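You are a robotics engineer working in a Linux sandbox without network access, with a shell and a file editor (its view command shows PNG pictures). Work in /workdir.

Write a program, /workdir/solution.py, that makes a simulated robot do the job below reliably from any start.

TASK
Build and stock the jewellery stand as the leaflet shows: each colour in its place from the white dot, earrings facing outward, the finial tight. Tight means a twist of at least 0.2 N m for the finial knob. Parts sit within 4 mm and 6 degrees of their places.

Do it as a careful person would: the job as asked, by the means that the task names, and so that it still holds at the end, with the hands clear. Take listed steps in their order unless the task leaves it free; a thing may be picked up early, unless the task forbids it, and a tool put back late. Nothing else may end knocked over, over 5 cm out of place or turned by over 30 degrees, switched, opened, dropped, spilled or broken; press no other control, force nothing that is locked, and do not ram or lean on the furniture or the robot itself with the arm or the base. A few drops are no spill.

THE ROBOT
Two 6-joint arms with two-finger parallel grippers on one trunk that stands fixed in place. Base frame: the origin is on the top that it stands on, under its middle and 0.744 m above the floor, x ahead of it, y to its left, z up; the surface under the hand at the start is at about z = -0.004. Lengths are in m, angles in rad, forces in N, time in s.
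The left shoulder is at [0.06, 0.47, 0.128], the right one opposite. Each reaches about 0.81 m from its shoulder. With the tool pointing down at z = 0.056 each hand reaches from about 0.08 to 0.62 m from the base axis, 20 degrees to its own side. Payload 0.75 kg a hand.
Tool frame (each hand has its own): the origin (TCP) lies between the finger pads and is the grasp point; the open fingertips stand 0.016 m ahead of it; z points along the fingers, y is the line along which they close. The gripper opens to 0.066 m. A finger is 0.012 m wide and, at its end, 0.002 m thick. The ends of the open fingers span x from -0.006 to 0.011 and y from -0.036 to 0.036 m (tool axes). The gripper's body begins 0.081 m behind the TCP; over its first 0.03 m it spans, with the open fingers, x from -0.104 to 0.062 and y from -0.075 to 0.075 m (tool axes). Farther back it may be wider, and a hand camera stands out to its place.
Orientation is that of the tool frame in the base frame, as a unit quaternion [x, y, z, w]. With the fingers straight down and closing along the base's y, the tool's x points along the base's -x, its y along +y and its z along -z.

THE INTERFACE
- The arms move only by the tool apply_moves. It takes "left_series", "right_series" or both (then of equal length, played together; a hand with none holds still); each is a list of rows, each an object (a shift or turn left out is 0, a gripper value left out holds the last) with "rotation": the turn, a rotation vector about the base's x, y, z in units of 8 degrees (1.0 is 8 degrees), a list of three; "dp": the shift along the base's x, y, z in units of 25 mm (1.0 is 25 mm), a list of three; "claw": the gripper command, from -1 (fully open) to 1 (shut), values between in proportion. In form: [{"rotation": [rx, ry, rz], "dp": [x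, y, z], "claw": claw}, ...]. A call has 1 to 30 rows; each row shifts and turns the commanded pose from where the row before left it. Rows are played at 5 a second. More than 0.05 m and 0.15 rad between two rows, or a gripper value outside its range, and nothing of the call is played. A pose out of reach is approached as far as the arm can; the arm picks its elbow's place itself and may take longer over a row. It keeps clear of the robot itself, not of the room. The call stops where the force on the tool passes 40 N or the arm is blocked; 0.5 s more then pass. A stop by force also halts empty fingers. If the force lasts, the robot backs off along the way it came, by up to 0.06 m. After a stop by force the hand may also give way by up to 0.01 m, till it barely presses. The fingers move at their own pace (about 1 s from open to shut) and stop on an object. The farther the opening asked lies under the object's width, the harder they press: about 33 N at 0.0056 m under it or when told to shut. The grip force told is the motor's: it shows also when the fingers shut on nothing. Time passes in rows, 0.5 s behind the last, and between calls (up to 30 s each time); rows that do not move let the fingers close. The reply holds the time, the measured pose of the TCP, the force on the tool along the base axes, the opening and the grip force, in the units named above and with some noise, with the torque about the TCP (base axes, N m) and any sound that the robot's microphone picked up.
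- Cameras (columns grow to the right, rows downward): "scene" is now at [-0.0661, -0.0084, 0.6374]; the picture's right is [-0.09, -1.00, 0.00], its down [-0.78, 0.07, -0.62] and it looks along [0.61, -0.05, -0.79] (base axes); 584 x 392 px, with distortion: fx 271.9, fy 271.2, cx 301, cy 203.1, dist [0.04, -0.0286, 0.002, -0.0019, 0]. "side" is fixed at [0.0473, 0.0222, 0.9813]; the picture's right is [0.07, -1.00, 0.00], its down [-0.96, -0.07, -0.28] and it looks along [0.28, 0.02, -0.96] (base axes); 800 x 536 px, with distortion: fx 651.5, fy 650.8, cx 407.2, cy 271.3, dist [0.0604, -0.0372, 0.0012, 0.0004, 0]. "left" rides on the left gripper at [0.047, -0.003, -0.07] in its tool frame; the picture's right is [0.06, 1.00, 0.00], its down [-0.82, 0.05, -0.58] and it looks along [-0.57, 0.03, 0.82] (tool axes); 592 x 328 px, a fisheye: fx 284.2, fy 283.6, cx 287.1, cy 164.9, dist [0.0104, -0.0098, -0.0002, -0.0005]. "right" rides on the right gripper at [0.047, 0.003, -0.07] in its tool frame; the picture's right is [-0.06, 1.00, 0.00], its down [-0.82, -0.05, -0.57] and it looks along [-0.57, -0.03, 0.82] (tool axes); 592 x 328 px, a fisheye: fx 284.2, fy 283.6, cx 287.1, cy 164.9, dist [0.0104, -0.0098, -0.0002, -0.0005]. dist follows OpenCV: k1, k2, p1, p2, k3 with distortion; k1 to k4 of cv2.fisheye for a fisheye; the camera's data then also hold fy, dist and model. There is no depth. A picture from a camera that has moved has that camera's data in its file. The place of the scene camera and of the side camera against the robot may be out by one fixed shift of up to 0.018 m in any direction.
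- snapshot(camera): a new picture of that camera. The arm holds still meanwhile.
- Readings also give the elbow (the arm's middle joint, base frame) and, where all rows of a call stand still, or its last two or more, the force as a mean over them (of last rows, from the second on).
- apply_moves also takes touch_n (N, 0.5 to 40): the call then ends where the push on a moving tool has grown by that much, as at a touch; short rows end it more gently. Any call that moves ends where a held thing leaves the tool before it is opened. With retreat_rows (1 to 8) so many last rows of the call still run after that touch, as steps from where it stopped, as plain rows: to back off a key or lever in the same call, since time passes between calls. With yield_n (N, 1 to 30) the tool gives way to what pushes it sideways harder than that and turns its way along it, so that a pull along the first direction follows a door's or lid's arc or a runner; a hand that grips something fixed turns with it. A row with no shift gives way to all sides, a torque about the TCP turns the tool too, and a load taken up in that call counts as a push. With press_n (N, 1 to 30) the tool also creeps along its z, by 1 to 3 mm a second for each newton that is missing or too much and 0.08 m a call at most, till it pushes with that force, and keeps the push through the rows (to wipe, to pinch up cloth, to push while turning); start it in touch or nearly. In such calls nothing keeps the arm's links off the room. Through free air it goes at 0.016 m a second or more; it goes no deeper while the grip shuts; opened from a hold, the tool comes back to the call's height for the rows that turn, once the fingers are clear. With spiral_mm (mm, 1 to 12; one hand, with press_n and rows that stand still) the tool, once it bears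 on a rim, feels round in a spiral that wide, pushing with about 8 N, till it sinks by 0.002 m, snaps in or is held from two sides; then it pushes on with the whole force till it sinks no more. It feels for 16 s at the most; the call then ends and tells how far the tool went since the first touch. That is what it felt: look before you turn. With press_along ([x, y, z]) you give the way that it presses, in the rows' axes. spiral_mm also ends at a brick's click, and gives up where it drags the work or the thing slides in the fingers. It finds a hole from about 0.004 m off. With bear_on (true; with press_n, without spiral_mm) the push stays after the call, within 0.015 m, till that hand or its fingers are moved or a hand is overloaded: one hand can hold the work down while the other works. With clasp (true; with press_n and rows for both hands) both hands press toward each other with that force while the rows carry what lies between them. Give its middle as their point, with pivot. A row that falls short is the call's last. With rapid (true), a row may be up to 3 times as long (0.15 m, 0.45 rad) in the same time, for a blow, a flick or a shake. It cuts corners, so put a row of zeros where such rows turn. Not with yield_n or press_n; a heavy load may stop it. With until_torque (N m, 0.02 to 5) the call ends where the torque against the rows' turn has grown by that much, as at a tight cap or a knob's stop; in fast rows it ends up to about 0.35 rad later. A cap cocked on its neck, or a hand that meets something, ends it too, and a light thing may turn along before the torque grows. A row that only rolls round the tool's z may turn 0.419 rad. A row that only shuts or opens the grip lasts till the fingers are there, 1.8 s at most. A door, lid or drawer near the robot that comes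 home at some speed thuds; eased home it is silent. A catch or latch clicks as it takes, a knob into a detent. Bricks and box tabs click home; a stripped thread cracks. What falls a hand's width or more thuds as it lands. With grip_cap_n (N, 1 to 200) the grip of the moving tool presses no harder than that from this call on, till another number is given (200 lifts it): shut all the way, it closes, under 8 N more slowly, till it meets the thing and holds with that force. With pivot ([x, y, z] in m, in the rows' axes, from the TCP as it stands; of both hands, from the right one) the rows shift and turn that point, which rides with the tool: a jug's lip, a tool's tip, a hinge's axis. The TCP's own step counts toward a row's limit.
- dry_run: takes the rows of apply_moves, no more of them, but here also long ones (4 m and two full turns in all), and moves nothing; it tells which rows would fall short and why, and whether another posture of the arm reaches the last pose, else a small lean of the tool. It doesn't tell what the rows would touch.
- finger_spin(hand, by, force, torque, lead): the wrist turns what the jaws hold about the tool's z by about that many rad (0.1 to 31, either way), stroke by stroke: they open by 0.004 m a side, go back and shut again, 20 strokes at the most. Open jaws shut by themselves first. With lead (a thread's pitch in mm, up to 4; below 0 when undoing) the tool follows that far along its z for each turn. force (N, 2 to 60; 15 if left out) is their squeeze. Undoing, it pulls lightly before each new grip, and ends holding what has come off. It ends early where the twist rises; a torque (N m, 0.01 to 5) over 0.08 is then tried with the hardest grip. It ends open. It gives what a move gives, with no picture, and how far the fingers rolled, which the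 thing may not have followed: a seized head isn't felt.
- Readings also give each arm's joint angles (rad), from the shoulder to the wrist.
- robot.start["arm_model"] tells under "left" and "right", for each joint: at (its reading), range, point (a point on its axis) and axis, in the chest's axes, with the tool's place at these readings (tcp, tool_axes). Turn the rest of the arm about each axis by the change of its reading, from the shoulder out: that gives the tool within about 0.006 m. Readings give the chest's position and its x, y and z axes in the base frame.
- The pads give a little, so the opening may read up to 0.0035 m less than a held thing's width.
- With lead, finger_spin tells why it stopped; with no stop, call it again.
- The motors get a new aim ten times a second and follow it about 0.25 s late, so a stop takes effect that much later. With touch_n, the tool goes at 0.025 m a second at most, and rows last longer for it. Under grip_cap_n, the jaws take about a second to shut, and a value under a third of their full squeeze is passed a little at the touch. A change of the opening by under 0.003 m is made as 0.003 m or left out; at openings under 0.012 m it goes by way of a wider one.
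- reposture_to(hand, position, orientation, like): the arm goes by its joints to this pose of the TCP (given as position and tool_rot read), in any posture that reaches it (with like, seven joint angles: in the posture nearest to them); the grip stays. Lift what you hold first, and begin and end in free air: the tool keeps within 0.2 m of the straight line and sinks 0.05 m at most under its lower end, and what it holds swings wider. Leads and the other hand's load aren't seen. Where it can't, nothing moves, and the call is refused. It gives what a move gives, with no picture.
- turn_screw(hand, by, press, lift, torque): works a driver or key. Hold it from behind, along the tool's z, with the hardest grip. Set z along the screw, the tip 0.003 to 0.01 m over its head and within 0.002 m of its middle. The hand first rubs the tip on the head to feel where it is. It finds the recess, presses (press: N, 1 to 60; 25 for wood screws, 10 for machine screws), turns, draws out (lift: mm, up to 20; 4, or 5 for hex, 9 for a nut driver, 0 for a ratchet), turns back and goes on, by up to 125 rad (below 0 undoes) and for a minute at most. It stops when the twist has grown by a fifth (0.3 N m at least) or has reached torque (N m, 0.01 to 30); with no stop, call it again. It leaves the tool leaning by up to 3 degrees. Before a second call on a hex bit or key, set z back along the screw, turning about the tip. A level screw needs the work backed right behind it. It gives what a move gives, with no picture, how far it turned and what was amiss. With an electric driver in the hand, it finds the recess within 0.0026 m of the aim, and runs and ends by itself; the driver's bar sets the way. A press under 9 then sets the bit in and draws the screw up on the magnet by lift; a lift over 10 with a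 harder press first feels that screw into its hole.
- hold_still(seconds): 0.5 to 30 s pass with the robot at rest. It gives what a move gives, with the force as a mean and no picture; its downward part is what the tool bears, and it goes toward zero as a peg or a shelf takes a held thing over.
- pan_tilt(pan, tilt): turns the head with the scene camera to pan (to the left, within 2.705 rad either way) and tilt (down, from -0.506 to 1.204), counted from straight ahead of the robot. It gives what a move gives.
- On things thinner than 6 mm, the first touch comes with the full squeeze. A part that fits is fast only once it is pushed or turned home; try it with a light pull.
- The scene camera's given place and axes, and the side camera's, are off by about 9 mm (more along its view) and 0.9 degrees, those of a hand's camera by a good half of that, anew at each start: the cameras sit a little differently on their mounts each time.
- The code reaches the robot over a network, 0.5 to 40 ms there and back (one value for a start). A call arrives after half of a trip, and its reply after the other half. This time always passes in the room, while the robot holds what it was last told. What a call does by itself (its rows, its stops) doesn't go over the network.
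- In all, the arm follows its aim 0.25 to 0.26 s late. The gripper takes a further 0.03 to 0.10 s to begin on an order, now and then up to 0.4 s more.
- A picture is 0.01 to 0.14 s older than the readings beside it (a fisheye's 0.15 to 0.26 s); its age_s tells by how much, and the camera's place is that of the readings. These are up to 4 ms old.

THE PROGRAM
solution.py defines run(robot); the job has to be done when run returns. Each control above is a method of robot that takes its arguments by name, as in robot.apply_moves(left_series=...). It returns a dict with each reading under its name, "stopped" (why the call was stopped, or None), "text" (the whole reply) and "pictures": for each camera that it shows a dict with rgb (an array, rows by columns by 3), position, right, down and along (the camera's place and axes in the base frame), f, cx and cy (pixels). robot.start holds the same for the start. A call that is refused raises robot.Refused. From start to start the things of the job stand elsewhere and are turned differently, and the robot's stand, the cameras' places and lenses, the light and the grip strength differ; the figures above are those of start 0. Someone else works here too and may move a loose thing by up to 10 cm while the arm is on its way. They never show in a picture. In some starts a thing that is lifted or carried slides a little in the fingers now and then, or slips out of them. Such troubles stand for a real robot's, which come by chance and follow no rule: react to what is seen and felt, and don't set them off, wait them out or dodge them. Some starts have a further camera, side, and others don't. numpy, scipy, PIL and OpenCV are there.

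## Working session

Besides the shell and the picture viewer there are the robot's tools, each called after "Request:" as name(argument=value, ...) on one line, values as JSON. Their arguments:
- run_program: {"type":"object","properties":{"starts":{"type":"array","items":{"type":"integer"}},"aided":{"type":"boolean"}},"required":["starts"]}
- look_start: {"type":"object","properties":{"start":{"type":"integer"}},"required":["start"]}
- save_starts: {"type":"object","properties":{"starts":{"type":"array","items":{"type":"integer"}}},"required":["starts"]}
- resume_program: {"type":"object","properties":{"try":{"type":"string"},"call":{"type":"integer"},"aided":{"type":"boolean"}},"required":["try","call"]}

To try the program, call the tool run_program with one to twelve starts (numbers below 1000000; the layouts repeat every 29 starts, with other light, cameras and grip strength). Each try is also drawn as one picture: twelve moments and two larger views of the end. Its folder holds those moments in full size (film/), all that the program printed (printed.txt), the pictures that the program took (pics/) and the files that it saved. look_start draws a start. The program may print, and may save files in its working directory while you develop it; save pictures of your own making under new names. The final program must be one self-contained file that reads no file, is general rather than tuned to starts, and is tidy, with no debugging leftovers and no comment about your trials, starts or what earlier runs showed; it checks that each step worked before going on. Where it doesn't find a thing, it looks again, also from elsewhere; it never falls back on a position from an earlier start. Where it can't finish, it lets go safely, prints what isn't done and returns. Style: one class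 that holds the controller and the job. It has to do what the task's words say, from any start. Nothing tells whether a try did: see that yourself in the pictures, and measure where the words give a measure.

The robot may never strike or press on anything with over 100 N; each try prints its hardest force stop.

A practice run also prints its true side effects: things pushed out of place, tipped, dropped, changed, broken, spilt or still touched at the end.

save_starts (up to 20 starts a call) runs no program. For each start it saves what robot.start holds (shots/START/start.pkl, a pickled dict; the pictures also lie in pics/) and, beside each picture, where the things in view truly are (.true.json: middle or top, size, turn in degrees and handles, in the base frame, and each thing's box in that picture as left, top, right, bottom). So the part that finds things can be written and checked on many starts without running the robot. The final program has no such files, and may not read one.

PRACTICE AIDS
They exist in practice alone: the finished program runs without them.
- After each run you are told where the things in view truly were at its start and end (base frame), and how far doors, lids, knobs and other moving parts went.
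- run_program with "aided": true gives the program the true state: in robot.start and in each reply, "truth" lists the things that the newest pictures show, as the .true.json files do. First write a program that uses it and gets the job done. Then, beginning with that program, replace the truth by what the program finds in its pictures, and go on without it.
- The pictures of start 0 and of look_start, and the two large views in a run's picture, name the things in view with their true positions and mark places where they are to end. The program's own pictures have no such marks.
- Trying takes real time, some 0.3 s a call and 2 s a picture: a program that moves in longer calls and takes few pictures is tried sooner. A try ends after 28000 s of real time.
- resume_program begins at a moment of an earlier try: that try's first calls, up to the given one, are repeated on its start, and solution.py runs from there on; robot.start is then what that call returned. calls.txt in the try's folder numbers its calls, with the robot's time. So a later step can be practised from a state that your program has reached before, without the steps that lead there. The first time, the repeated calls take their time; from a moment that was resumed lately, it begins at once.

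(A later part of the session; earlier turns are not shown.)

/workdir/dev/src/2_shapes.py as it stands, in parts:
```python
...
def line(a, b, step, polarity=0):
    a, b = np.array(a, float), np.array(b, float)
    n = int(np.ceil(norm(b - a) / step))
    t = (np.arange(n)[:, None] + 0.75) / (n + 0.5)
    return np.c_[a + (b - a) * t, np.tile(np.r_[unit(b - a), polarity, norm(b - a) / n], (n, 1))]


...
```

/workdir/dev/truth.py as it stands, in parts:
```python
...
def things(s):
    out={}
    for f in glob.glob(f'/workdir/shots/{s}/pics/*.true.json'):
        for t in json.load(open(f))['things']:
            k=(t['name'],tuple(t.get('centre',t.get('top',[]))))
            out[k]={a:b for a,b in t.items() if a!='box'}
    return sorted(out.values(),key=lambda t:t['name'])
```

Request:
run_program(starts=[200,201,202,203,204,205,206,207,208,209])

```text
start 200: the program ran to its end; ended at 1695 s after 929 calls; force stops 0; side effects: none; picture: runs/046_start200/film.png
truly, at the start (base frame, m): jewellery stand base middle [0.236, 0.038, 0.004], turned 171.0 degrees; stand post middle [0.206, -0.246, 0.085], turned 29.0 degrees; ring tier middle [0.466, 0.291, 0.02], turned -112.0 degrees; header sign middle [0.408, 0.136, 0.004], turned 81.0 degrees; ring cone middle [0.266, -0.112, 0.015], turned -98.0 degrees; resin ring middle [0.234, -0.157, -0.004], turned -42.0 degrees; ring cone middle [0.35, -0.366, 0.015], turned -11.0 degrees; resin ring middle [0.586, -0.139, -0.004], turned 12.0 degrees; ring cone middle [0.484, -0.282, 0.015], turned -176.0 degrees; resin ring middle [0.491, -0.104, -0.004], turned 121.0 degrees; ring cone middle [0.334, -0.175, 0.015], turned -18.0 degrees; resin ring middle [0.288, -0.281, -0.004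], turned 78.0 degrees; drop earring card middle [0.312, 0.283, 0.024], turned -87.0 degrees; drop earring card middle [0.27, 0.214, 0.024], turned -87.0 degrees; drop earring card middle [0.264, 0.349, 0.024], turned -87.0 degrees; drop earring card middle [0.315, 0.216, 0.024], turned -87.0 degrees
truly, at the end (base frame, m): jewellery stand base middle [0.238, 0.038, 0.004], turned 167.0 degrees; stand post middle [0.238, 0.038, 0.091], turned -105.0 degrees; ring tier middle [0.238, 0.039, 0.122], turned -105.0 degrees; header sign middle [0.238, 0.038, 0.164], turned 164.0 degrees; ring cone middle [0.274, 0.059, 0.119], turned 150.0 degrees; resin ring middle [0.274, 0.06, 0.115], turned 108.0 degrees; ring cone middle [0.217, 0.074, 0.119], turned -4.0 degrees; resin ring middle [0.218, 0.075, 0.115], turned 75.0 degrees; ring cone middle [0.259, 0.003, 0.119], turned 111.0 degrees; resin ring middle [0.203, 0.019, 0.115], turned 136.0 degrees; ring cone middle [0.203, 0.018, 0.119], turned 4.0 degrees; resin ring middle [0.26, 0.004, 0.115], turned 54.0 degrees; drop earring card middle [0.284, 0.089, 0.029], turned 137.0 degrees; drop earring card middle [0.218, 0.104, 0.029], turned -163.0 degrees; drop earring card middle [0.171, 0.053, 0.029], turned -103.0 degrees; drop earring card middle [0.192, -0.012, 0.029], turned -43.0 degrees

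start 201: the program ran to its end; ended at 2121 s after 1191 calls; force stops 0; side effects: none; picture: runs/046_start201/film.png
truly, at the start (base frame, m): jewellery stand base middle [0.329, 0.156, 0.009], turned -84.0 degrees; stand post middle [0.64, -0.024, 0.096], turned -90.0 degrees; ring tier middle [0.4, 0.378, 0.027], turned -71.0 degrees; header sign middle [0.484, 0.193, 0.009], turned -104.0 degrees; ring cone middle [0.311, 0.025, 0.021], turned 82.0 degrees; resin ring middle [0.303, -0.208, 0.001], turned -130.0 degrees; ring cone middle [0.514, -0.005, 0.021], turned -122.0 degrees; resin ring middle [0.192, 0.075, 0.001], turned -16.0 degrees; ring cone middle [0.443, -0.237, 0.021], turned -47.0 degrees; resin ring middle [0.314, -0.137, 0.001], turned -177.0 degrees; ring cone middle [0.11, -0.188, 0.006], turned 133.0 degrees; resin ring middle [0.167, -0.168, 0.001], turned 95.0 degrees; drop earring card middle [0.285, 0.416, 0.031], turned -82.0 degrees; drop earring card middle [0.247, 0.339, 0.031], turned -82.0 degrees; drop earring card middle [0.227, 0.481, 0.031], turned -82.0 degrees; drop earring card middle [0.294, 0.345, 0.031], turned -82.0 degrees
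truly, at the end (base frame, m): jewellery stand base middle [0.329, 0.156, 0.009], turned -85.0 degrees; stand post middle [0.329, 0.156, 0.102], turned 3.0 degrees; ring tier middle [0.329, 0.156, 0.135], turned 3.0 degrees; header sign middle [0.329, 0.155, 0.179], turned 93.0 degrees; ring cone middle [0.358, 0.188, 0.131], turned -96.0 degrees; resin ring middle [0.296, 0.186, 0.127], turned -104.0 degrees; ring cone middle [0.296, 0.185, 0.131], turned -149.0 degrees; resin ring middle [0.3, 0.124, 0.127], turned -159.0 degrees; ring cone middle [0.3, 0.123, 0.131], turned -102.0 degrees; resin ring middle [0.362, 0.126, 0.127], turned 73.0 degrees; ring cone middle [0.362, 0.126, 0.131], turned -44.0 degrees; resin ring middle [0.358, 0.189, 0.127], turned 39.0 degrees; drop earring card middle [0.263, 0.187, 0.035], turned -115.0 degrees; drop earring card middle [0.27, 0.115, 0.035], turned -55.0 degrees; drop earring card middle [0.336, 0.082, 0.036], turned 5.0 degrees; drop earring card middle [0.395, 0.125, 0.036], turned 65.0 degrees

start 202: the program ran to its end; ended at 2228 s after 1222 calls; force stops 0; side effects: none; picture: runs/046_start202/film.png
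truly, at the start (base frame, m): jewellery stand base middle [0.184, 0.036, 0.011], turned 84.0 degrees; stand post middle [0.505, -0.133, 0.097], turned 25.0 degrees; ring tier middle [0.386, 0.32, 0.029], turned -124.0 degrees; header sign middle [0.524, -0.017, 0.011], turned -85.0 degrees; ring cone middle [0.306, -0.254, 0.023], turned -38.0 degrees; resin ring middle [0.242, -0.307, 0.003], turned 78.0 degrees; ring cone middle [0.383, -0.003, 0.023], turned -116.0 degrees; resin ring middle [0.361, 0.109, 0.003], turned -32.0 degrees; ring cone middle [0.345, 0.146, 0.008], turned -19.0 degrees; resin ring middle [0.185, -0.18, 0.003], turned 62.0 degrees; ring cone middle [0.423, -0.353, 0.008], turned -177.0 degrees; resin ring middle [0.324, -0.109, 0.003], turned 55.0 degrees; drop earring card middle [0.244, 0.276, 0.033], turned -95.0 degrees; drop earring card middle [0.19, 0.209, 0.033], turned -95.0 degrees; drop earring card middle [0.203, 0.352, 0.033], turned -95.0 degrees; drop earring card middle [0.237, 0.205, 0.033], turned -95.0 degrees
truly, at the end (base frame, m): jewellery stand base middle [0.181, 0.036, 0.011], turned 84.0 degrees; stand post middle [0.181, 0.036, 0.103], turned 82.0 degrees; ring tier middle [0.18, 0.037, 0.137], turned -97.0 degrees; header sign middle [0.181, 0.036, 0.181], turned -98.0 degrees; ring cone middle [0.146, 0.01, 0.133], turned 30.0 degrees; resin ring middle [0.208, 0.002, 0.129], turned 152.0 degrees; ring cone middle [0.154, 0.071, 0.133], turned -117.0 degrees; resin ring middle [0.216, 0.064, 0.129], turned 156.0 degrees; ring cone middle [0.215, 0.064, 0.133], turned 131.0 degrees; resin ring middle [0.155, 0.071, 0.129], turned -4.0 degrees; ring cone middle [0.207, 0.002, 0.133], turned 49.0 degrees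; resin ring middle [0.147, 0.01, 0.129], turned 175.0 degrees; drop earring card middle [0.237, -0.005, 0.038], turned 54.0 degrees; drop earring card middle [0.247, 0.067, 0.038], turned 114.0 degrees; drop earring card middle [0.188, 0.11, 0.038], turned 174.0 degrees; drop earring card middle [0.122, 0.08, 0.038], turned -126.0 degrees

start 203: the program ran to its end; ended at 1722 s after 971 calls; force stops 0; side effects: none; picture: runs/046_start203/film.png
truly, at the start (base frame, m): jewellery stand base middle [0.338, 0.083, 0.009], turned -90.0 degrees; stand post middle [0.233, -0.242, 0.094], turned -75.0 degrees; ring tier middle [0.404, 0.314, 0.026], turned -77.0 degrees; header sign middle [0.481, 0.101, 0.009], turned -103.0 degrees; ring cone middle [0.363, -0.048, 0.021], turned 22.0 degrees; resin ring middle [0.485, -0.017, 0.001], turned -90.0 degrees; ring cone middle [0.206, -0.01, 0.021], turned -127.0 degrees; resin ring middle [0.191, -0.118, 0.001], turned 15.0 degrees; ring cone middle [0.526, -0.158, 0.021], turned 12.0 degrees; resin ring middle [0.443, -0.282, 0.001], turned -88.0 degrees; ring cone middle [0.445, -0.323, 0.021], turned -83.0 degrees; resin ring middle [0.303, -0.28, 0.001], turned 171.0 degrees; drop earring card middle [0.255, 0.302, 0.03], turned -101.0 degrees; drop earring card middle [0.195, 0.242, 0.03], turned -101.0 degrees; drop earring card middle [0.223, 0.38, 0.03], turned -101.0 degrees; drop earring card middle [0.241, 0.233, 0.03], turned -101.0 degrees
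truly, at the end (base frame, m): jewellery stand base middle [0.338, 0.084, 0.009], turned -91.0 degrees; stand post middle [0.338, 0.084, 0.1], turned -93.0 degrees; ring tier middle [0.338, 0.084, 0.133], turned 86.0 degrees; header sign middle [0.338, 0.084, 0.176], turned -93.0 degrees; ring cone middle [0.309, 0.116, 0.129], turned -4.0 degrees; resin ring middle [0.309, 0.117, 0.125], turned -33.0 degrees; ring cone middle [0.37, 0.112, 0.129], turned -138.0 degrees; resin ring middle [0.306, 0.056, 0.125], turned -71.0 degrees; ring cone middle [0.305, 0.056, 0.129], turned 24.0 degrees; resin ring middle [0.366, 0.05, 0.125], turned -106.0 degrees; ring cone middle [0.366, 0.052, 0.129], turned -86.0 degrees; resin ring middle [0.37, 0.112, 0.125], turned -119.0 degrees; drop earring card middle [0.277, 0.122, 0.035], turned -121.0 degrees; drop earring card middle [0.275, 0.049, 0.035], turned -61.0 degrees; drop earring card middle [0.336, 0.011, 0.035], turned -1.0 degrees; drop earring card middle [0.399, 0.046, 0.035], turned 59.0 degrees

start 204: the program ran to its end; ended at 1741 s after 969 calls; force stops 0; side effects: none; picture: runs/046_start204/film.png
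truly, at the start (base frame, m): jewellery stand base middle [0.283, 0.044, 0.004], turned -119.0 degrees; stand post middle [0.346, -0.238, 0.091], turned -18.0 degrees; ring tier middle [0.454, 0.322, 0.022], turned -6.0 degrees; header sign middle [0.554, -0.258, 0.004], turned 99.0 degrees; ring cone middle [0.419, -0.322, 0.016], turned 140.0 degrees; resin ring middle [0.56, -0.356, -0.004], turned -142.0 degrees; ring cone middle [0.283, -0.148, 0.016], turned -177.0 degrees; resin ring middle [0.32, -0.29, -0.004], turned 75.0 degrees; ring cone middle [0.396, -0.108, 0.016], turned -9.0 degrees; resin ring middle [0.242, -0.334, -0.004], turned 7.0 degrees; ring cone middle [0.48, 0.064, 0.016], turned -109.0 degrees; resin ring middle [0.34, -0.117, -0.004], turned -140.0 degrees; drop earring card middle [0.29, 0.295, 0.026], turned -122.0 degrees; drop earring card middle [0.212, 0.26, 0.026], turned -122.0 degrees; drop earring card middle [0.288, 0.382, 0.026], turned -122.0 degrees; drop earring card middle [0.252, 0.234, 0.026], turned -122.0 degrees
truly, at the end (base frame, m): jewellery stand base middle [0.283, 0.043, 0.004], turned -119.0 degrees; stand post middle [0.283, 0.043, 0.097], turned -31.0 degrees; ring tier middle [0.283, 0.043, 0.131], turned 58.0 degrees; header sign middle [0.283, 0.043, 0.174], turned -122.0 degrees; ring cone middle [0.293, 0.0, 0.127], turned -52.0 degrees; resin ring middle [0.274, 0.086, 0.123], turned 7.0 degrees; ring cone middle [0.273, 0.086, 0.127], turned 108.0 degrees; resin ring middle [0.24, 0.032, 0.123], turned -45.0 degrees; ring cone middle [0.241, 0.033, 0.127], turned -67.0 degrees; resin ring middle [0.293, -0.001, 0.123], turned -77.0 degrees; ring cone middle [0.326, 0.053, 0.127], turned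 -163.0 degrees; resin ring middle [0.325, 0.052, 0.123], turned -113.0 degrees; drop earring card middle [0.245, 0.106, 0.031], turned -149.0 degrees; drop earring card middle [0.209, 0.043, 0.031], turned -89.0 degrees; drop earring card middle [0.248, -0.021, 0.031], turned -29.0 degrees; drop earring card middle [0.321, -0.02, 0.031], turned 31.0 degrees

start 205: the program ran to its end; ended at 1789 s after 1009 calls; force stops 0; side effects: none; picture: runs/046_start205/film.png
truly, at the start (base frame, m): jewellery stand base middle [0.274, -0.031, 0.005], turned -92.0 degrees; stand post middle [0.356, 0.156, 0.088], turned 163.0 degrees; ring tier middle [0.377, 0.273, 0.022], turned 178.0 degrees; header sign middle [0.132, -0.215, 0.005], turned -50.0 degrees; ring cone middle [0.449, -0.246, 0.016], turned -127.0 degrees; resin ring middle [0.138, -0.325, -0.003], turned -31.0 degrees; ring cone middle [0.391, -0.328, 0.016], turned -110.0 degrees; resin ring middle [0.514, -0.262, -0.003], turned 121.0 degrees; ring cone middle [0.221, -0.255, 0.016], turned -20.0 degrees; resin ring middle [0.238, -0.435, -0.003], turned -2.0 degrees; ring cone middle [0.216, -0.305, 0.016], turned 53.0 degrees; resin ring middle [0.238, -0.367, -0.003], turned 68.0 degrees; drop earring card middle [0.25, 0.247, 0.025], turned -79.0 degrees; drop earring card middle [0.218, 0.171, 0.025], turned -79.0 degrees; drop earring card middle [0.192, 0.306, 0.025], turned -79.0 degrees; drop earring card middle [0.263, 0.18, 0.025], turned -79.0 degrees
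truly, at the end (base frame, m): jewellery stand base middle [0.274, -0.032, 0.005], turned -93.0 degrees; stand post middle [0.274, -0.032, 0.093], turned 176.0 degrees; ring tier middle [0.274, -0.032, 0.125], turned -5.0 degrees; header sign middle [0.274, -0.032, 0.167], turned -95.0 degrees; ring cone middle [0.242, -0.058, 0.121], turned 4.0 degrees; resin ring middle [0.248, 0.0, 0.118], turned -156.0 degrees; ring cone middle [0.306, -0.005, 0.121], turned -77.0 degrees; resin ring middle [0.241, -0.059, 0.118], turned -95.0 degrees; ring cone middle [0.301, -0.064, 0.121], turned -152.0 degrees; resin ring middle [0.3, -0.063, 0.118], turned -97.0 degrees; ring cone middle [0.247, 0.0, 0.121], turned -71.0 degrees; resin ring middle [0.305, -0.006, 0.118], turned -73.0 degrees; drop earring card middle [0.216, 0.006, 0.03], turned -123.0 degrees; drop earring card middle [0.212, -0.064, 0.03], turned -63.0 degrees; drop earring card middle [0.27, -0.102, 0.03], turned -3.0 degrees; drop earring card middle [0.332, -0.07, 0.03], turned 57.0 degrees

start 206: the program ran to its end; ended at 2636 s after 1397 calls; force stops 0; side effects: none; picture: runs/046_start206/film.png
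truly, at the start (base frame, m): jewellery stand base middle [0.332, 0.002, 0.008], turned -94.0 degrees; stand post middle [0.231, -0.178, 0.092], turned 129.0 degrees; ring tier middle [0.437, 0.266, 0.025], turned -39.0 degrees; header sign middle [0.465, -0.01, 0.007], turned -107.0 degrees; ring cone middle [0.197, -0.081, 0.019], turned 8.0 degrees; resin ring middle [0.137, -0.106, 0.0], turned 21.0 degrees; ring cone middle [0.533, -0.196, 0.019], turned -87.0 degrees; resin ring middle [0.579, -0.285, 0.0], turned -85.0 degrees; ring cone middle [0.292, -0.175, 0.019], turned -154.0 degrees; resin ring middle [0.388, -0.398, 0.0], turned 68.0 degrees; ring cone middle [0.312, -0.344, 0.019], turned 80.0 degrees; resin ring middle [0.219, -0.126, 0.0], turned -19.0 degrees; drop earring card middle [0.26, 0.259, 0.029], turned -111.0 degrees; drop earring card middle [0.192, 0.211, 0.029], turned -111.0 degrees; drop earring card middle [0.241, 0.341, 0.029], turned -111.0 degrees; drop earring card middle [0.235, 0.195, 0.029], turned -111.0 degrees
truly, at the end (base frame, m): jewellery stand base middle [0.334, 0.0, 0.008], turned -104.0 degrees; stand post middle [0.334, 0.0, 0.097], turned 75.0 degrees; ring tier middle [0.334, 0.0, 0.13], turned 163.0 degrees; header sign middle [0.334, 0.0, 0.172], turned -106.0 degrees; ring cone middle [0.314, 0.037, 0.126], turned 118.0 degrees; resin ring middle [0.313, 0.037, 0.122], turned -144.0 degrees; ring cone middle [0.371, 0.02, 0.126], turned -112.0 degrees; resin ring middle [0.296, -0.021, 0.122], turned -58.0 degrees; ring cone middle [0.297, -0.02, 0.126], turned -70.0 degrees; resin ring middle [0.354, -0.038, 0.122], turned -62.0 degrees; ring cone middle [0.354, -0.037, 0.126], turned -50.0 degrees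; resin ring middle [0.372, 0.019, 0.122], turned -79.0 degrees; drop earring card middle [0.282, 0.049, 0.033], turned -134.0 degrees; drop earring card middle [0.267, -0.02, 0.033], turned -74.0 degrees; drop earring card middle [0.318, -0.068, 0.033], turned -14.0 degrees; drop earring card middle [0.385, -0.048, 0.033], turned 46.0 degrees

start 207: the program ran to its end; ended at 1958 s after 1081 calls; force stops 0; side effects: none; picture: runs/046_start207/film.png
truly, at the start (base frame, m): jewellery stand base middle [0.231, -0.053, 0.012], turned -87.0 degrees; stand post middle [0.383, -0.018, 0.098], turned -171.0 degrees; ring tier middle [0.385, 0.144, 0.029], turned 16.0 degrees; header sign middle [0.474, 0.281, 0.012], turned -15.0 degrees; ring cone middle [0.494, -0.094, 0.024], turned 23.0 degrees; resin ring middle [0.369, -0.461, 0.004], turned 49.0 degrees; ring cone middle [0.437, -0.176, 0.024], turned 94.0 degrees; resin ring middle [0.295, -0.187, 0.004], turned -36.0 degrees; ring cone middle [0.514, -0.3, 0.024], turned -69.0 degrees; resin ring middle [0.264, -0.422, 0.004], turned 33.0 degrees; ring cone middle [0.307, -0.242, 0.024], turned -1.0 degrees; resin ring middle [0.225, -0.369, 0.004], turned -102.0 degrees; drop earring card middle [0.256, 0.203, 0.033], turned -92.0 degrees; drop earring card middle [0.206, 0.134, 0.033], turned -92.0 degrees; drop earring card middle [0.21, 0.275, 0.033], turned -92.0 degrees; drop earring card middle [0.254, 0.133, 0.033], turned -92.0 degrees
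truly, at the end (base frame, m): jewellery stand base middle [0.23, -0.052, 0.012], turned -88.0 degrees; stand post middle [0.23, -0.052, 0.103], turned 90.0 degrees; ring tier middle [0.231, -0.052, 0.137], turned -92.0 degrees; header sign middle [0.231, -0.052, 0.18], turned -90.0 degrees; ring cone middle [0.201, -0.02, 0.133], turned 0.0 degrees; resin ring middle [0.201, -0.02, 0.129], turned 18.0 degrees; ring cone middle [0.262, -0.023, 0.133], turned 56.0 degrees; resin ring middle [0.2, -0.081, 0.129], turned 6.0 degrees; ring cone middle [0.26, -0.083, 0.133], turned 65.0 degrees; resin ring middle [0.259, -0.083, 0.129], turned -102.0 degrees; ring cone middle [0.199, -0.081, 0.133], turned 73.0 degrees; resin ring middle [0.262, -0.022, 0.129], turned -149.0 degrees; drop earring card middle [0.167, -0.019, 0.038], turned -118.0 degrees; drop earring card middle [0.17, -0.09, 0.038], turned -58.0 degrees; drop earring card middle [0.234, -0.125, 0.038], turned 2.0 degrees; drop earring card middle [0.294, -0.086, 0.038], turned 62.0 degrees

start 208: the program ran to its end; ended at 1862 s after 1060 calls; force stops 0; side effects: none; picture: runs/046_start208/film.png
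truly, at the start (base frame, m): jewellery stand base middle [0.284, 0.121, 0.01], turned -23.0 degrees; stand post middle [0.317, -0.24, 0.097], turned -73.0 degrees; ring tier middle [0.423, 0.391, 0.028], turned -72.0 degrees; header sign middle [0.546, -0.041, 0.01], turned -105.0 degrees; ring cone middle [0.223, -0.107, 0.022], turned 91.0 degrees; resin ring middle [0.278, -0.295, 0.002], turned -112.0 degrees; ring cone middle [0.21, -0.242, 0.022], turned -116.0 degrees; resin ring middle [0.091, -0.187, 0.002], turned -32.0 degrees; ring cone middle [0.294, -0.058, 0.007], turned -134.0 degrees; resin ring middle [0.173, -0.121, 0.002], turned 2.0 degrees; ring cone middle [0.254, -0.204, 0.022], turned 52.0 degrees; resin ring middle [0.453, -0.266, 0.002], turned 113.0 degrees; drop earring card middle [0.25, 0.378, 0.032], turned -114.0 degrees; drop earring card middle [0.177, 0.331, 0.032], turned -114.0 degrees; drop earring card middle [0.235, 0.463, 0.032], turned -114.0 degrees; drop earring card middle [0.221, 0.312, 0.032], turned -114.0 degrees
truly, at the end (base frame, m): jewellery stand base middle [0.284, 0.121, 0.01], turned -23.0 degrees; stand post middle [0.284, 0.121, 0.103], turned -115.0 degrees; ring tier middle [0.284, 0.121, 0.136], turned 65.0 degrees; header sign middle [0.284, 0.121, 0.18], turned -26.0 degrees; ring cone middle [0.325, 0.136, 0.132], turned 5.0 degrees; resin ring middle [0.242, 0.105, 0.128], turned 12.0 degrees; ring cone middle [0.243, 0.106, 0.132], turned -51.0 degrees; resin ring middle [0.298, 0.079, 0.128], turned -147.0 degrees; ring cone middle [0.269, 0.162, 0.132], turned 67.0 degrees; resin ring middle [0.324, 0.137, 0.128], turned -2.0 degrees; ring cone middle [0.299, 0.08, 0.132], turned -147.0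 degrees; resin ring middle [0.27, 0.162, 0.128], turned 140.0 degrees; drop earring card middle [0.226, 0.077, 0.037], turned -53.0 degrees; drop earring card middle [0.293, 0.048, 0.037], turned 7.0 degrees; drop earring card middle [0.351, 0.092, 0.037], turned 67.0 degrees; drop earring card middle [0.342, 0.165, 0.037], turned 127.0 degrees

start 209: the program ran to its end; ended at 1946 s after 1091 calls; force stops 0; side effects: none; picture: runs/046_start209/film.png
truly, at the start (base frame, m): jewellery stand base middle [0.246, -0.054, 0.011], turned -180.0 degrees; stand post middle [0.446, -0.145, 0.093], turned 140.0 degrees; ring tier middle [0.397, 0.115, 0.028], turned -100.0 degrees; header sign middle [0.462, -0.065, 0.011], turned -90.0 degrees; ring cone middle [0.252, -0.265, 0.022], turned 126.0 degrees; resin ring middle [0.251, -0.438, 0.003], turned 150.0 degrees; ring cone middle [0.222, -0.308, 0.022], turned -1.0 degrees; resin ring middle [0.352, -0.211, 0.003], turned -117.0 degrees; ring cone middle [0.182, -0.214, 0.022], turned -133.0 degrees; resin ring middle [0.385, -0.12, 0.003], turned 61.0 degrees; ring cone middle [0.497, -0.367, 0.022], turned 140.0 degrees; resin ring middle [0.095, -0.203, 0.003], turned -89.0 degrees; drop earring card middle [0.299, 0.165, 0.031], turned -95.0 degrees; drop earring card middle [0.249, 0.101, 0.031], turned -95.0 degrees; drop earring card middle [0.26, 0.235, 0.031], turned -95.0 degrees; drop earring card middle [0.294, 0.098, 0.031], turned -95.0 degrees
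truly, at the end (base frame, m): jewellery stand base middle [0.246, -0.057, 0.011], turned 167.0 degrees; stand post middle [0.246, -0.057, 0.098], turned 166.0 degrees; ring tier middle [0.246, -0.058, 0.13], turned -106.0 degrees; header sign middle [0.246, -0.058, 0.171], turned 164.0 degrees; ring cone middle [0.226, -0.022, 0.126], turned -97.0 degrees; resin ring middle [0.282, -0.039, 0.122], turned 43.0 degrees; ring cone middle [0.21, -0.078, 0.126], turned -9.0 degrees; resin ring middle [0.226, -0.022, 0.122], turned -66.0 degrees; ring cone middle [0.282, -0.038, 0.126], turned -119.0 degrees; resin ring middle [0.21, -0.078, 0.122], turned 179.0 degrees; ring cone middle [0.266, -0.094, 0.126], turned -167.0 degrees; resin ring middle [0.266, -0.094, 0.122], turned 61.0 degrees; drop earring card middle [0.292, -0.007, 0.036], turned 137.0 degrees; drop earring card middle [0.225, 0.007, 0.036], turned -163.0 degrees; drop earring card middle [0.179, -0.043, 0.036], turned -102.0 degrees; drop earring card middle [0.2, -0.108, 0.036], turned -43.0 degrees
```

```bash
cd /workdir; ls runs/046_start200 runs/046_start200/film; for s in 200 201 202 203 204 205 206 207 208 209; do echo "== $s: $(cat runs/046_start$s/printed.txt | head -5)"; done; sed -n 1,6p runs/046_start200/calls.txt | cut -c1-300; df -h /workdir | tail -1
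```

```text
runs/046_start200:
calls.txt
film
film.png
pics
printed.txt
solution.py

runs/046_start200/film:
00_0s.png
01_48s.png
02_104s.png
03_153s.png
04_257s.png
05_400s.png
06_610s.png
07_801s.png
08_990s.png
09_1157s.png
10_1425s.png
11_1695s.png
== 200: 
== 201: 
== 202: 
== 203: 
== 204: 
== 205: 
== 206: 
== 207: 
== 208: 
== 209: 
1 3.6 s apply_moves
2 7.9 s apply_moves
3 9.1 s pan_tilt
4 9.1 s snapshot
5 16.0 s snapshot
6 21.1 s apply_moves
/dev/vda        252G   12G   70G  15% /
```

View /workdir/runs/046_start200/film.png

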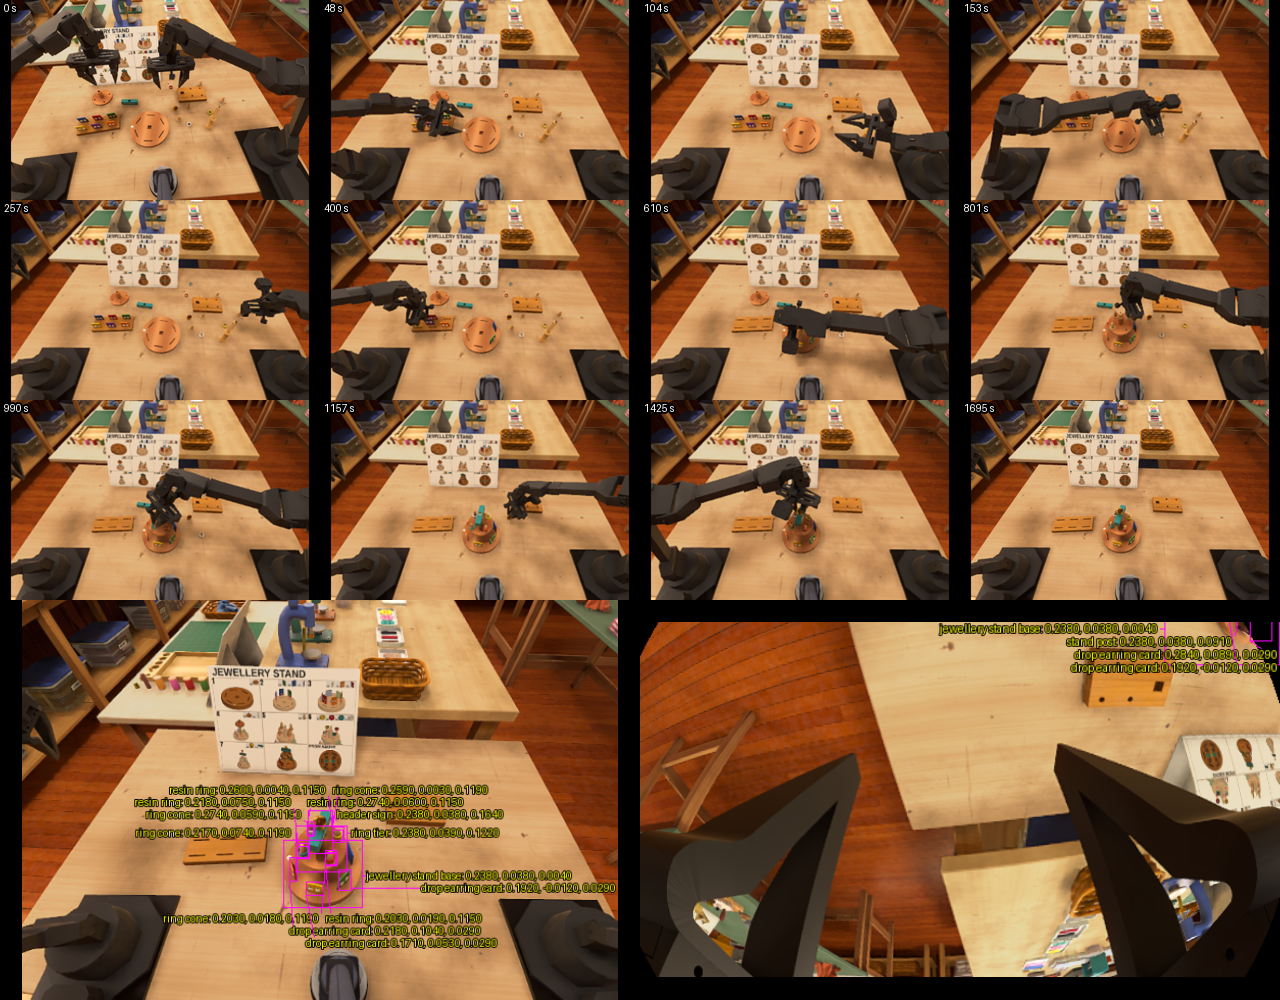

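```bash
cd /workdir/dev; cat > endchk.py <<'P'
import numpy as np,sys
# per line: start | base x y z yaw | post x y z yaw | tier | sign | 4x(cone xyz, ring xyz) | 4x card xyz yaw   (mm)
def chk(line):
    v=[float(x) for x in line.replace('|',' ').split()]; n=int(v[0]); v=np.array(v[1:])
    b,p,t,s=v[:16].reshape(4,4); cr=v[16:40].reshape(4,2,3); cards=v[40:].reshape(4,4)
    k=(s[2]-b[2])/165.3; P=lambda a,r,z: b[:3]+k*np.array([r*np.cos(np.radians(b[3]+a)),r*np.sin(np.radians(b[3]+a)),z])
    w=lambda a,per:(a+per/2)%per-per/2; N=np.linalg.norm
    e=dict(post=N(p[:3]-P(0,0,90)),tier=N(t[:3]-P(0,0,122.5)),sign=N(s[:2]-b[:2]),
      cone=max(min(N(c-P(a,43.9,118.7)) for c in cr[:,0]) for a in (45,135,225,315)),
      ring=max(N(c-P(a,43.9,114.8)) for c,a in zip(cr[:,1],(225,315,45,135))),
      card=max(N(c[:3]-P(a,71.9,26)) for c,a in zip(cards,(240,300,0,60))))
    print(n,'scale %.3f'%k,' '.join('%s %.1f'%x for x in e.items()),'| yaw post %d tier %d sign %d card %d'%(w(p[3]-b[3],90),w(t[3]-b[3],90),w(s[3]-b[3],180),max(abs(w(c[3]-b[3]-a-90,360)) for c,a in zip(cards,(240,300,0,60)))))
for l in sys.stdin:
    if l.strip(): chk(l)
P
python endchk.py <<'E'
200 238 38 4 167|238 38 91 -105|238 39 122 -105|238 38 164 164|274 59 119 274 60 115 217 74 119 218 75 115 259 3 119 203 19 115 203 18 119 260 4 115|284 89 29 137 218 104 29 -163 171 53 29 -103 192 -12 29 -43
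201 329 156 9 -85|329 156 102 3|329 156 135 3|329 155 179 93|358 188 131 296 186 127 296 185 131 300 124 127 300 123 131 362 126 127 362 126 131 358 189 127|263 187 35 -115 270 115 35 -55 336 82 36 5 395 125 36 65
202 181 36 11 84|181 36 103 82|180 37 137 -97|181 36 181 -98|146 10 133 208 2 129 154 71 133 216 64 129 215 64 133 155 71 129 207 2 133 147 10 129|237 -5 38 54 247 67 38 114 188 110 38 174 122 80 38 -126
203 338 84 9 -91|338 84 100 -93|338 84 133 86|338 84 176 -93|309 116 129 309 117 125 370 112 129 306 56 125 305 56 129 366 50 125 366 52 129 370 112 125|277 122 35 -121 275 49 35 -61 336 11 35 -1 399 46 35 59
204 283 43 4 -119|283 43 97 -31|283 43 131 58|283 43 174 -122|293 0 127 274 86 123 273 86 127 240 32 123 241 33 127 293 -1 123 326 53 127 325 52 123|245 106 31 -149 209 43 31 -89 248 -21 31 -29 321 -20 31 31
205 274 -32 5 -93|274 -32 93 176|274 -32 125 -5|274 -32 167 -95|242 -58 121 248 0 118 306 -5 121 241 -59 118 301 -64 121 300 -63 118 247 0 121 305 -6 118|216 6 30 -123 212 -64 30 -63 270 -102 30 -3 332 -70 30 57
206 334 0 8 -104|334 0 97 75|334 0 130 163|334 0 172 -106|314 37 126 313 37 122 371 20 126 296 -21 122 297 -20 126 354 -38 122 354 -37 126 372 19 122|282 49 33 -134 267 -20 33 -74 318 -68 33 -14 385 -48 33 46
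207 230 -52 12 -88|230 -52 103 90|231 -52 137 -92|231 -52 180 -90|201 -20 133 201 -20 129 262 -23 133 200 -81 129 260 -83 133 259 -83 129 199 -81 133 262 -22 129|167 -19 38 -118 170 -90 38 -58 234 -125 38 2 294 -86 38 62
208 284 121 10 -23|284 121 103 -115|284 121 136 65|284 121 180 -26|325 136 132 242 105 128 243 106 132 298 79 128 269 162 132 324 137 128 299 80 132 270 162 128|226 77 37 -53 293 48 37 7 351 92 37 67 342 165 37 127
209 246 -57 11 167|246 -57 98 166|246 -58 130 -106|246 -58 171 164|226 -22 126 282 -39 122 210 -78 126 226 -22 122 282 -38 126 210 -78 122 266 -94 126 266 -94 122|292 -7 36 137 225 7 36 -163 179 -43 36 -102 200 -108 36 -43
E
ls ../runs/046_start200/pics | tail -40 | tr '\n' ' '; ls ../runs/046_start200/pics | wc -l; tail -3 ../runs/046_start200/calls.txt; cat ../runs/046_start200/pics/$(ls ../runs/046_start200/pics | grep json | tail -1) | head -30
```

```text
200 scale 0.968 post 0.1 tier 1.2 sign 0.0 cone 2.7 ring 3.7 card 1.7 | yaw post -2 tier -2 sign -3 card 0
201 scale 1.028 post 0.4 tier 0.0 sign 1.0 cone 2.6 ring 2.6 card 2.2 | yaw post -2 tier -2 sign -2 card 0
202 scale 1.028 post 0.6 tier 1.4 sign 0.0 cone 2.6 ring 2.6 card 4.6 | yaw post -2 tier -1 sign -2 card 0
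203 scale 1.010 post 0.1 tier 0.2 sign 0.0 cone 3.0 ring 3.5 card 1.4 | yaw post -2 tier -3 sign -2 card 0
204 scale 1.028 post 0.4 tier 1.0 sign 0.0 cone 3.0 ring 3.8 card 1.3 | yaw post -2 tier -3 sign -3 card 0
205 scale 0.980 post 0.2 tier 0.1 sign 0.0 cone 2.8 ring 3.0 card 1.3 | yaw post -1 tier -2 sign -2 card 0
206 scale 0.992 post 0.3 tier 0.5 sign 0.0 cone 2.5 ring 3.5 card 1.9 | yaw post -1 tier -3 sign -2 card 0
207 scale 1.016 post 0.5 tier 1.1 sign 1.0 cone 4.0 ring 4.0 card 2.1 | yaw post -2 tier -4 sign -2 card 0
208 scale 1.028 post 0.4 tier 0.0 sign 0.0 cone 2.1 ring 3.0 card 1.2 | yaw post -2 tier -2 sign -3 card 0
209 scale 0.968 post 0.1 tier 1.1 sign 1.0 cone 3.5 ring 4.5 card 2.6 | yaw post -1 tier -3 sign -3 card 1
937_left.json 937_left.png 943_left.json 943_left.png 945_left.json 945_left.png 947_left.json 947_left.png 952_left.json 952_left.png 954_left.json 954_left.png 957_right.json 957_right.png 960_left.json 960_left.png 962_left.json 962_left.png 964_left.json 964_left.png 967_right.json 967_right.png 969_right.json 969_right.png 972_left.json 972_left.png 974_left.json 974_left.png 977_right.json 977_right.png 979_right.json 979_right.png 981_right.json 981_right.png 985_left.json 985_left.png 988_right.json 988_right.png 991_left.json 991_left.png 422
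927 1690.4 s apply_moves
928 1690.4 s snapshot
929 1694.6 s apply_moves
{"position": [0.2427, 0.17, 0.2714], "right": [0.9499, 0.3124, 0.009], "down": [0.1729, -0.5493, 0.8175], "along": [0.2604, -0.775, -0.5759], "f": 284.2, "cx": 287.1, "cy": 164.9, "fy": 283.6, "dist": [0.0104, -0.0098, -0.0002, -0.0005], "model": "fisheye", "age_s": 0.211}
```

```bash
cd /workdir/dev; cat truth.py; cat mont.py; cat > ends046.txt <<'E'
200 238 38 4 167|238 38 91 -105|238 39 122 -105|238 38 164 164|274 59 119 274 60 115 217 74 119 218 75 115 259 3 119 203 19 115 203 18 119 260 4 115|284 89 29 137 218 104 29 -163 171 53 29 -103 192 -12 29 -43
201 329 156 9 -85|329 156 102 3|329 156 135 3|329 155 179 93|358 188 131 296 186 127 296 185 131 300 124 127 300 123 131 362 126 127 362 126 131 358 189 127|263 187 35 -115 270 115 35 -55 336 82 36 5 395 125 36 65
202 181 36 11 84|181 36 103 82|180 37 137 -97|181 36 181 -98|146 10 133 208 2 129 154 71 133 216 64 129 215 64 133 155 71 129 207 2 133 147 10 129|237 -5 38 54 247 67 38 114 188 110 38 174 122 80 38 -126
203 338 84 9 -91|338 84 100 -93|338 84 133 86|338 84 176 -93|309 116 129 309 117 125 370 112 129 306 56 125 305 56 129 366 50 125 366 52 129 370 112 125|277 122 35 -121 275 49 35 -61 336 11 35 -1 399 46 35 59
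204 283 43 4 -119|283 43 97 -31|283 43 131 58|283 43 174 -122|293 0 127 274 86 123 273 86 127 240 32 123 241 33 127 293 -1 123 326 53 127 325 52 123|245 106 31 -149 209 43 31 -89 248 -21 31 -29 321 -20 31 31
205 274 -32 5 -93|274 -32 93 176|274 -32 125 -5|274 -32 167 -95|242 -58 121 248 0 118 306 -5 121 241 -59 118 301 -64 121 300 -63 118 247 0 121 305 -6 118|216 6 30 -123 212 -64 30 -63 270 -102 30 -3 332 -70 30 57
206 334 0 8 -104|334 0 97 75|334 0 130 163|334 0 172 -106|314 37 126 313 37 122 371 20 126 296 -21 122 297 -20 126 354 -38 122 354 -37 126 372 19 122|282 49 33 -134 267 -20 33 -74 318 -68 33 -14 385 -48 33 46
207 230 -52 12 -88|230 -52 103 90|231 -52 137 -92|231 -52 180 -90|201 -20 133 201 -20 129 262 -23 133 200 -81 129 260 -83 133 259 -83 129 199 -81 133 262 -22 129|167 -19 38 -118 170 -90 38 -58 234 -125 38 2 294 -86 38 62
208 284 121 10 -23|284 121 103 -115|284 121 136 65|284 121 180 -26|325 136 132 242 105 128 243 106 132 298 79 128 269 162 132 324 137 128 299 80 132 270 162 128|226 77 37 -53 293 48 37 7 351 92 37 67 342 165 37 127
209 246 -57 11 167|246 -57 98 166|246 -58 130 -106|246 -58 171 164|226 -22 126 282 -39 122 210 -78 126 226 -22 122 282 -38 126 210 -78 122 266 -94 126 266 -94 122|292 -7 36 137 225 7 36 -163 179 -43 36 -102 200 -108 36 -43
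E
cat > endchk2.py <<'P'
import numpy as np,sys
from truth import things
np.set_printoptions(precision=1,suppress=True,linewidth=200)
for line in sys.stdin:
    v=[float(x) for x in line.replace('|',' ').split()]; n=int(v[0]); v=np.array(v[1:])
    b,p,t,s=v[:16].reshape(4,4); cr=v[16:40].reshape(4,2,3); cards=v[40:].reshape(4,4)
    T=things(n%29); T=list(T.values()) if isinstance(T,dict) else T
    k=max(T[0]['size'])/0.196
    def rt(c,a,o=b,yaw=b[3]):
        a=np.radians(yaw+a); d=c[:2]-o[:2]; return (d@[np.cos(a),np.sin(a)])/k, d@[-np.sin(a),np.cos(a)]
    R=np.array([rt(c,a) for c,a in zip(cr[:,1],(225,315,45,135))]); C=np.array([rt(c,a) for c,a in zip(cards,(240,300,0,60))])
    print(n,'k %.3f'%k,'ring r',R[:,0],'t',R[:,1],'card r',C[:,0],'t',C[:,1])
P
python endchk2.py < ends046.txt; ls ../runs/046_start202/pics | grep png | tail -14 | tr '\n' ' '
```

```text
import json,glob
def things(s):
    out={}
    for f in glob.glob(f'/workdir/shots/{s}/pics/*.true.json'):
        for t in json.load(open(f))['things']:
            k=(t['name'],tuple(t.get('centre',t.get('top',[]))))
            out[k]={a:b for a,b in t.items() if a!='box'}
    return sorted(out.values(),key=lambda t:t['name'])
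import sys,cv2,numpy as np
# mont.py out cols scale files...
a=sys.argv
cols=int(a[2]); s=float(a[3])
ims=[]
for f in a[4:]:
    crop=None
    if '@' in f:
        f,c=f.split('@'); crop=list(map(int,c.split(',')))
    im=cv2.imread(f)
    if im is None: print('missing',f); continue
    if crop: im=im[crop[1]:crop[3],crop[0]:crop[2]]
    im=cv2.resize(im,None,fx=s,fy=s,interpolation=cv2.INTER_CUBIC if s>1 else cv2.INTER_AREA)
    cv2.putText(im,'/'.join(f.split('/')[-3:]).replace('pics/',''),(3,14),0,0.45,(0,255,0),1)
    ims.append(im)
h=max(i.shape[0] for i in ims); w=max(i.shape[1] for i in ims)
rows=(len(ims)+cols-1)//cols
out=np.zeros((rows*h,cols*w,3),np.uint8)
for k,im in enumerate(ims):
    out[(k//cols)*h:(k//cols)*h+im.shape[0],(k%cols)*w:(k%cols)*w+im.shape[1]]=im
cv2.imwrite(a[1],out)
200 k 0.286 ring r [147.7 146.9 139.1 141.7] t [-0.4 -2.6 -2.4  0.6] card r [240.3 241.4 240.3 237.8] t [ 1.1 -0.2  0.5  0.5]
201 k 0.306 ring r [145.6 141.  145.6 143.5] t [-1.8 -1.6 -1.8 -1. ] card r [238.2 234.7 242.8 238.2] t [-0.2 -0.3  0.5 -0.2]
202 k 0.306 ring r [141.8 146.4 142.3 139.8] t [-0.4 -0.3 -1.8 -1.2] card r [226.7 238.1 242.8 240.4] t [-0.3  1.5  0.8 -0.9]
203 k 0.301 ring r [145.8 141.1 145.9 141.1] t [-2.1 -2.1 -3.5 -2.1] card r [238.7 239.4 242.6 238.7] t [-1.2  0.1 -0.7 -1.2]
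204 k 0.306 ring r [143.1 144.9 147.2 140. ] t [-3.2 -1.3 -2.5 -2.9] card r [240.3 241.7 238.3 240.3] t [ 0.1 -1.3  0.4  0.1]
205 k 0.291 ring r [141.6 146.5 139.  139. ] t [-2.1 -2.  -1.4 -1.4] card r [238.4 239.9 241.1 238.4] t [-0.3  0.4 -0.3 -0.3]
206 k 0.296 ring r [143.7 146.6 144.9 143.1] t [-1.1 -1.6 -2.4 -3.3] card r [241.4 236.3 236.  236.7] t [0.9 0.8 0.9 0.9]
207 k 0.301 ring r [143.  138.4 140.7 145.4] t [-3.6 -2.2 -2.9 -2.9] card r [236.3 235.9 242.8 240.8] t [0.4 0.4 1.4 0. ]
208 k 0.306 ring r [146.8 144.3 140.7 141.3] t [-0.9 -2.8 -0.1 -2.4] card r [237.8 240.3 238.5 237.8] t [ 0.2  0.  -0.5  0.2]
209 k 0.286 ring r [140.2 141.  145.8 146.9] t [-3.8 -1.6 -1.3 -2.6] card r [237.8 235.7 239.5 240.3] t [0.5 1.4 1.4 1.1]
886_left.png 897_left.png 900_right.png 902_right.png 905_right.png 909_right.png 914_right.png 917_right.png 928_right.png 933_right.png 937_left.png 956_left.png 975_left.png 993_left.png 
```

```bash
cd /workdir/runs/046_start202/pics; mkdir -p /tmp/v; F=$(ls *.png | sort -n | tail -6); echo $F; python /workdir/dev/mont.py /tmp/v/b.png 2 1.3 $F
```

```text
1274_left.png 1276_left.png 1278_left.png 1281_right.png 1283_right.png 1286_left.png
```

View /tmp/v/b.png

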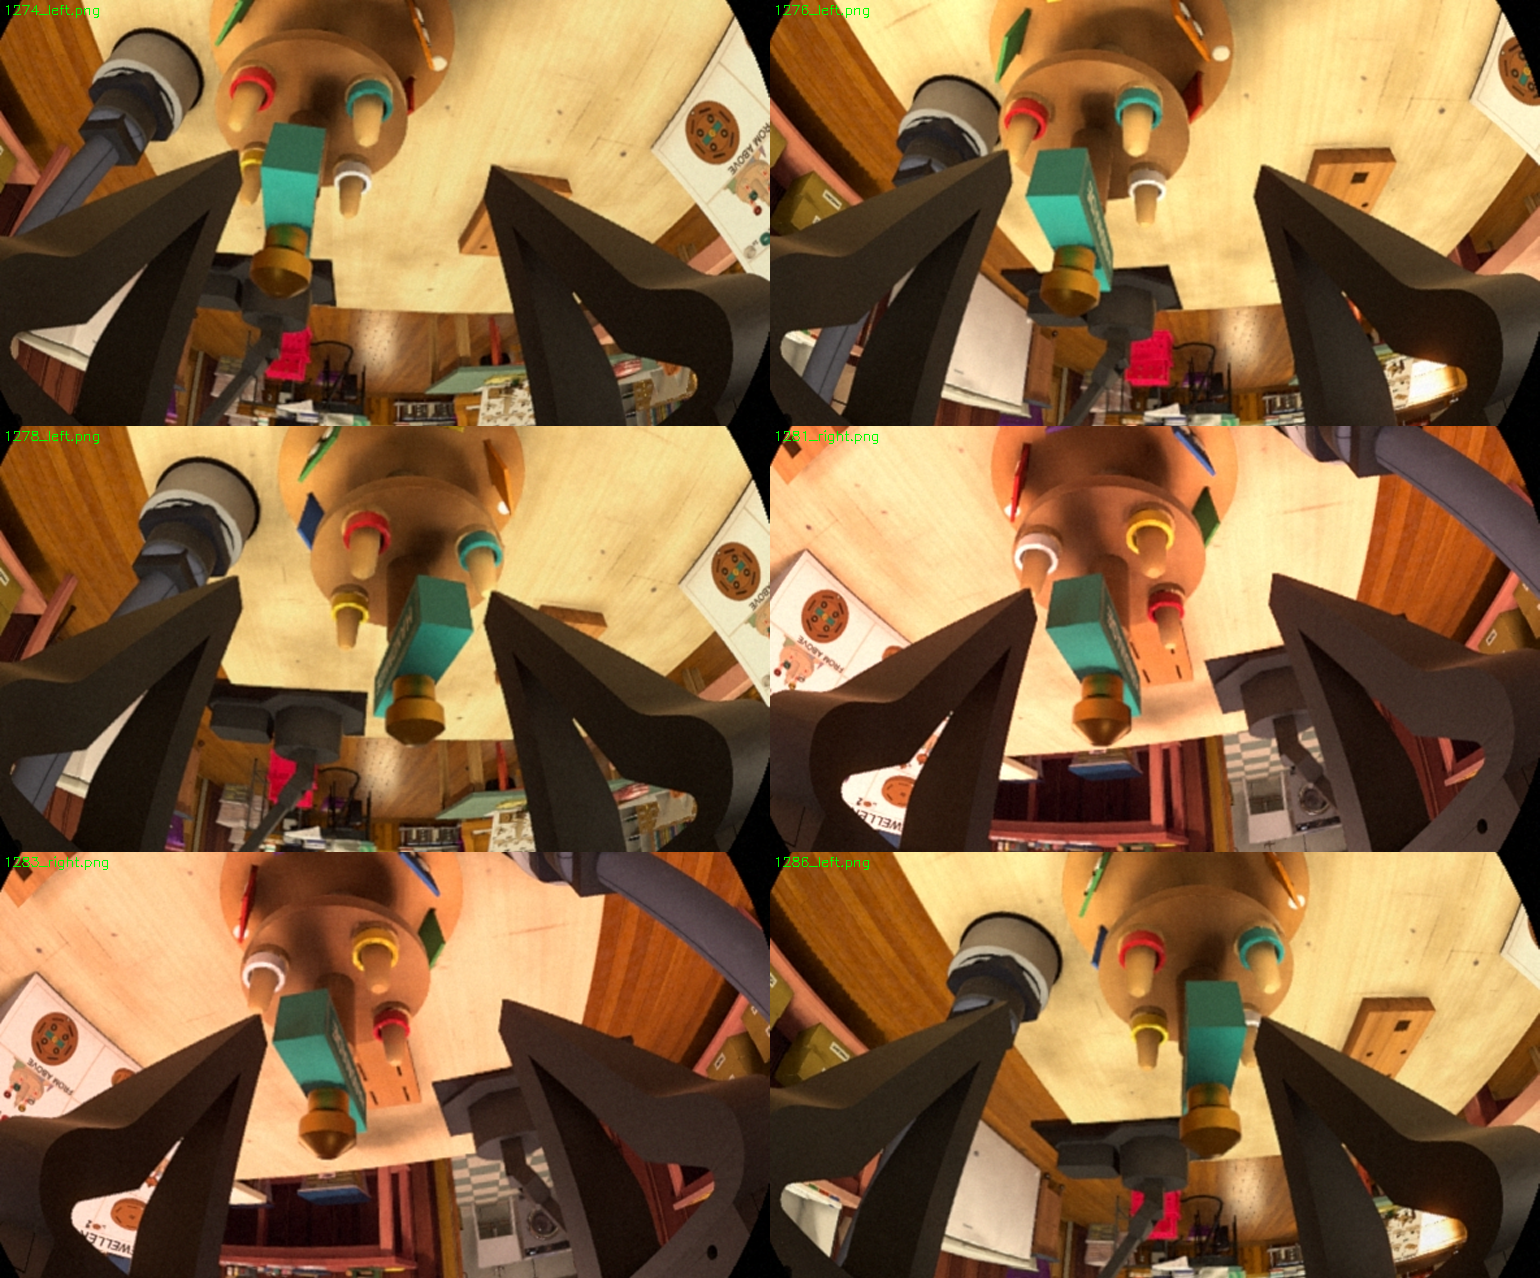

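```bash
cd /workdir/runs/046_start202/pics; python /workdir/dev/mont.py /tmp/v/b.png 2 4.5 1281_right.png@150,0,320,110 1276_left.png@250,0,420,110 1281_right.png@250,0,420,110 1278_left.png@200,0,370,110; ls *.png | sort -n | tr '\n' ' ' | sed 's/.png//g; s/_left/l/g; s/_right/r/g; s/_scene/s/g' | cut -c1-1500
```

```text
000l 000r 000s 000_side 005s 006l 009l 012l 014l 017l 019l 022l 025l 028l 029r 035r 037r 040r 042r 045r 047r 050r 053r 057s 060l 062l 065l 067l 070l 074r 078l 082r 084r 086r 089r 095l 097l 100l 102l 106r 109l 112l 115r 119l 121l 123l 125l 127l 130l 132l 136l 139l 156l 158l 160l 162l 165l 170l 173l 187l 189l 191l 193l 197l 201l 204l 240l 243l 245l 247l 253l 258l 261l 275l 278l 281l 283l 285l 289l 293l 306l 308l 310l 313l 315l 319l 322l 343l 346r 349r 352r 357r 362r 364r 366r 370r 375r 377r 381r 385r 391r 393r 397r 399r 404r 407r 410r 414r 419r 421r 424r 431r 436r 439r 442r 444r 446r 449r 454r 457r 483r 486l 488l 490l 493r 495r 498l 501l 503l 506l 508l 512l 515l 522l 529l 539l 546l 556r 559l 563r 565r 568l 571l 580r 583l 586r 589r 592l 595l 614l 616l 618l 621l 624r 626r 628r 631l 633l 635l 638l 641l 646l 649l 659l 662r 664r 667r 671r 675r 678r 691r 693r 696l 698l 703l 707l 710l 718l 722r 724r 726r 730r 734r 737r 745r 747r 749r 751r 755r 759r 762r 776r 778r 780r 782r 785r 789r 792r 804r 807r 810l 812l 814l 819l 822l 836l 839r 841r 845r 849r 853r 856r 868r 870r 873l 877l 879l 883l 886l 897l 900r 902r 905r 909r 914r 917r 928r 933r 937l 956l 975l 993l 1009l 1025l 1042l 1060l 1076l 1092l 1111l 1127l 1145l 1161l 1178l 1196l 1212l 1230l 1237l 1239l 1241l 1243l 1245l 1250l 1252l 1254l 1256l 1259r 1261r 1263r 1266l 1269r 1271r 1274l 1276l 1278l 1281r 1283r 1286l 
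```

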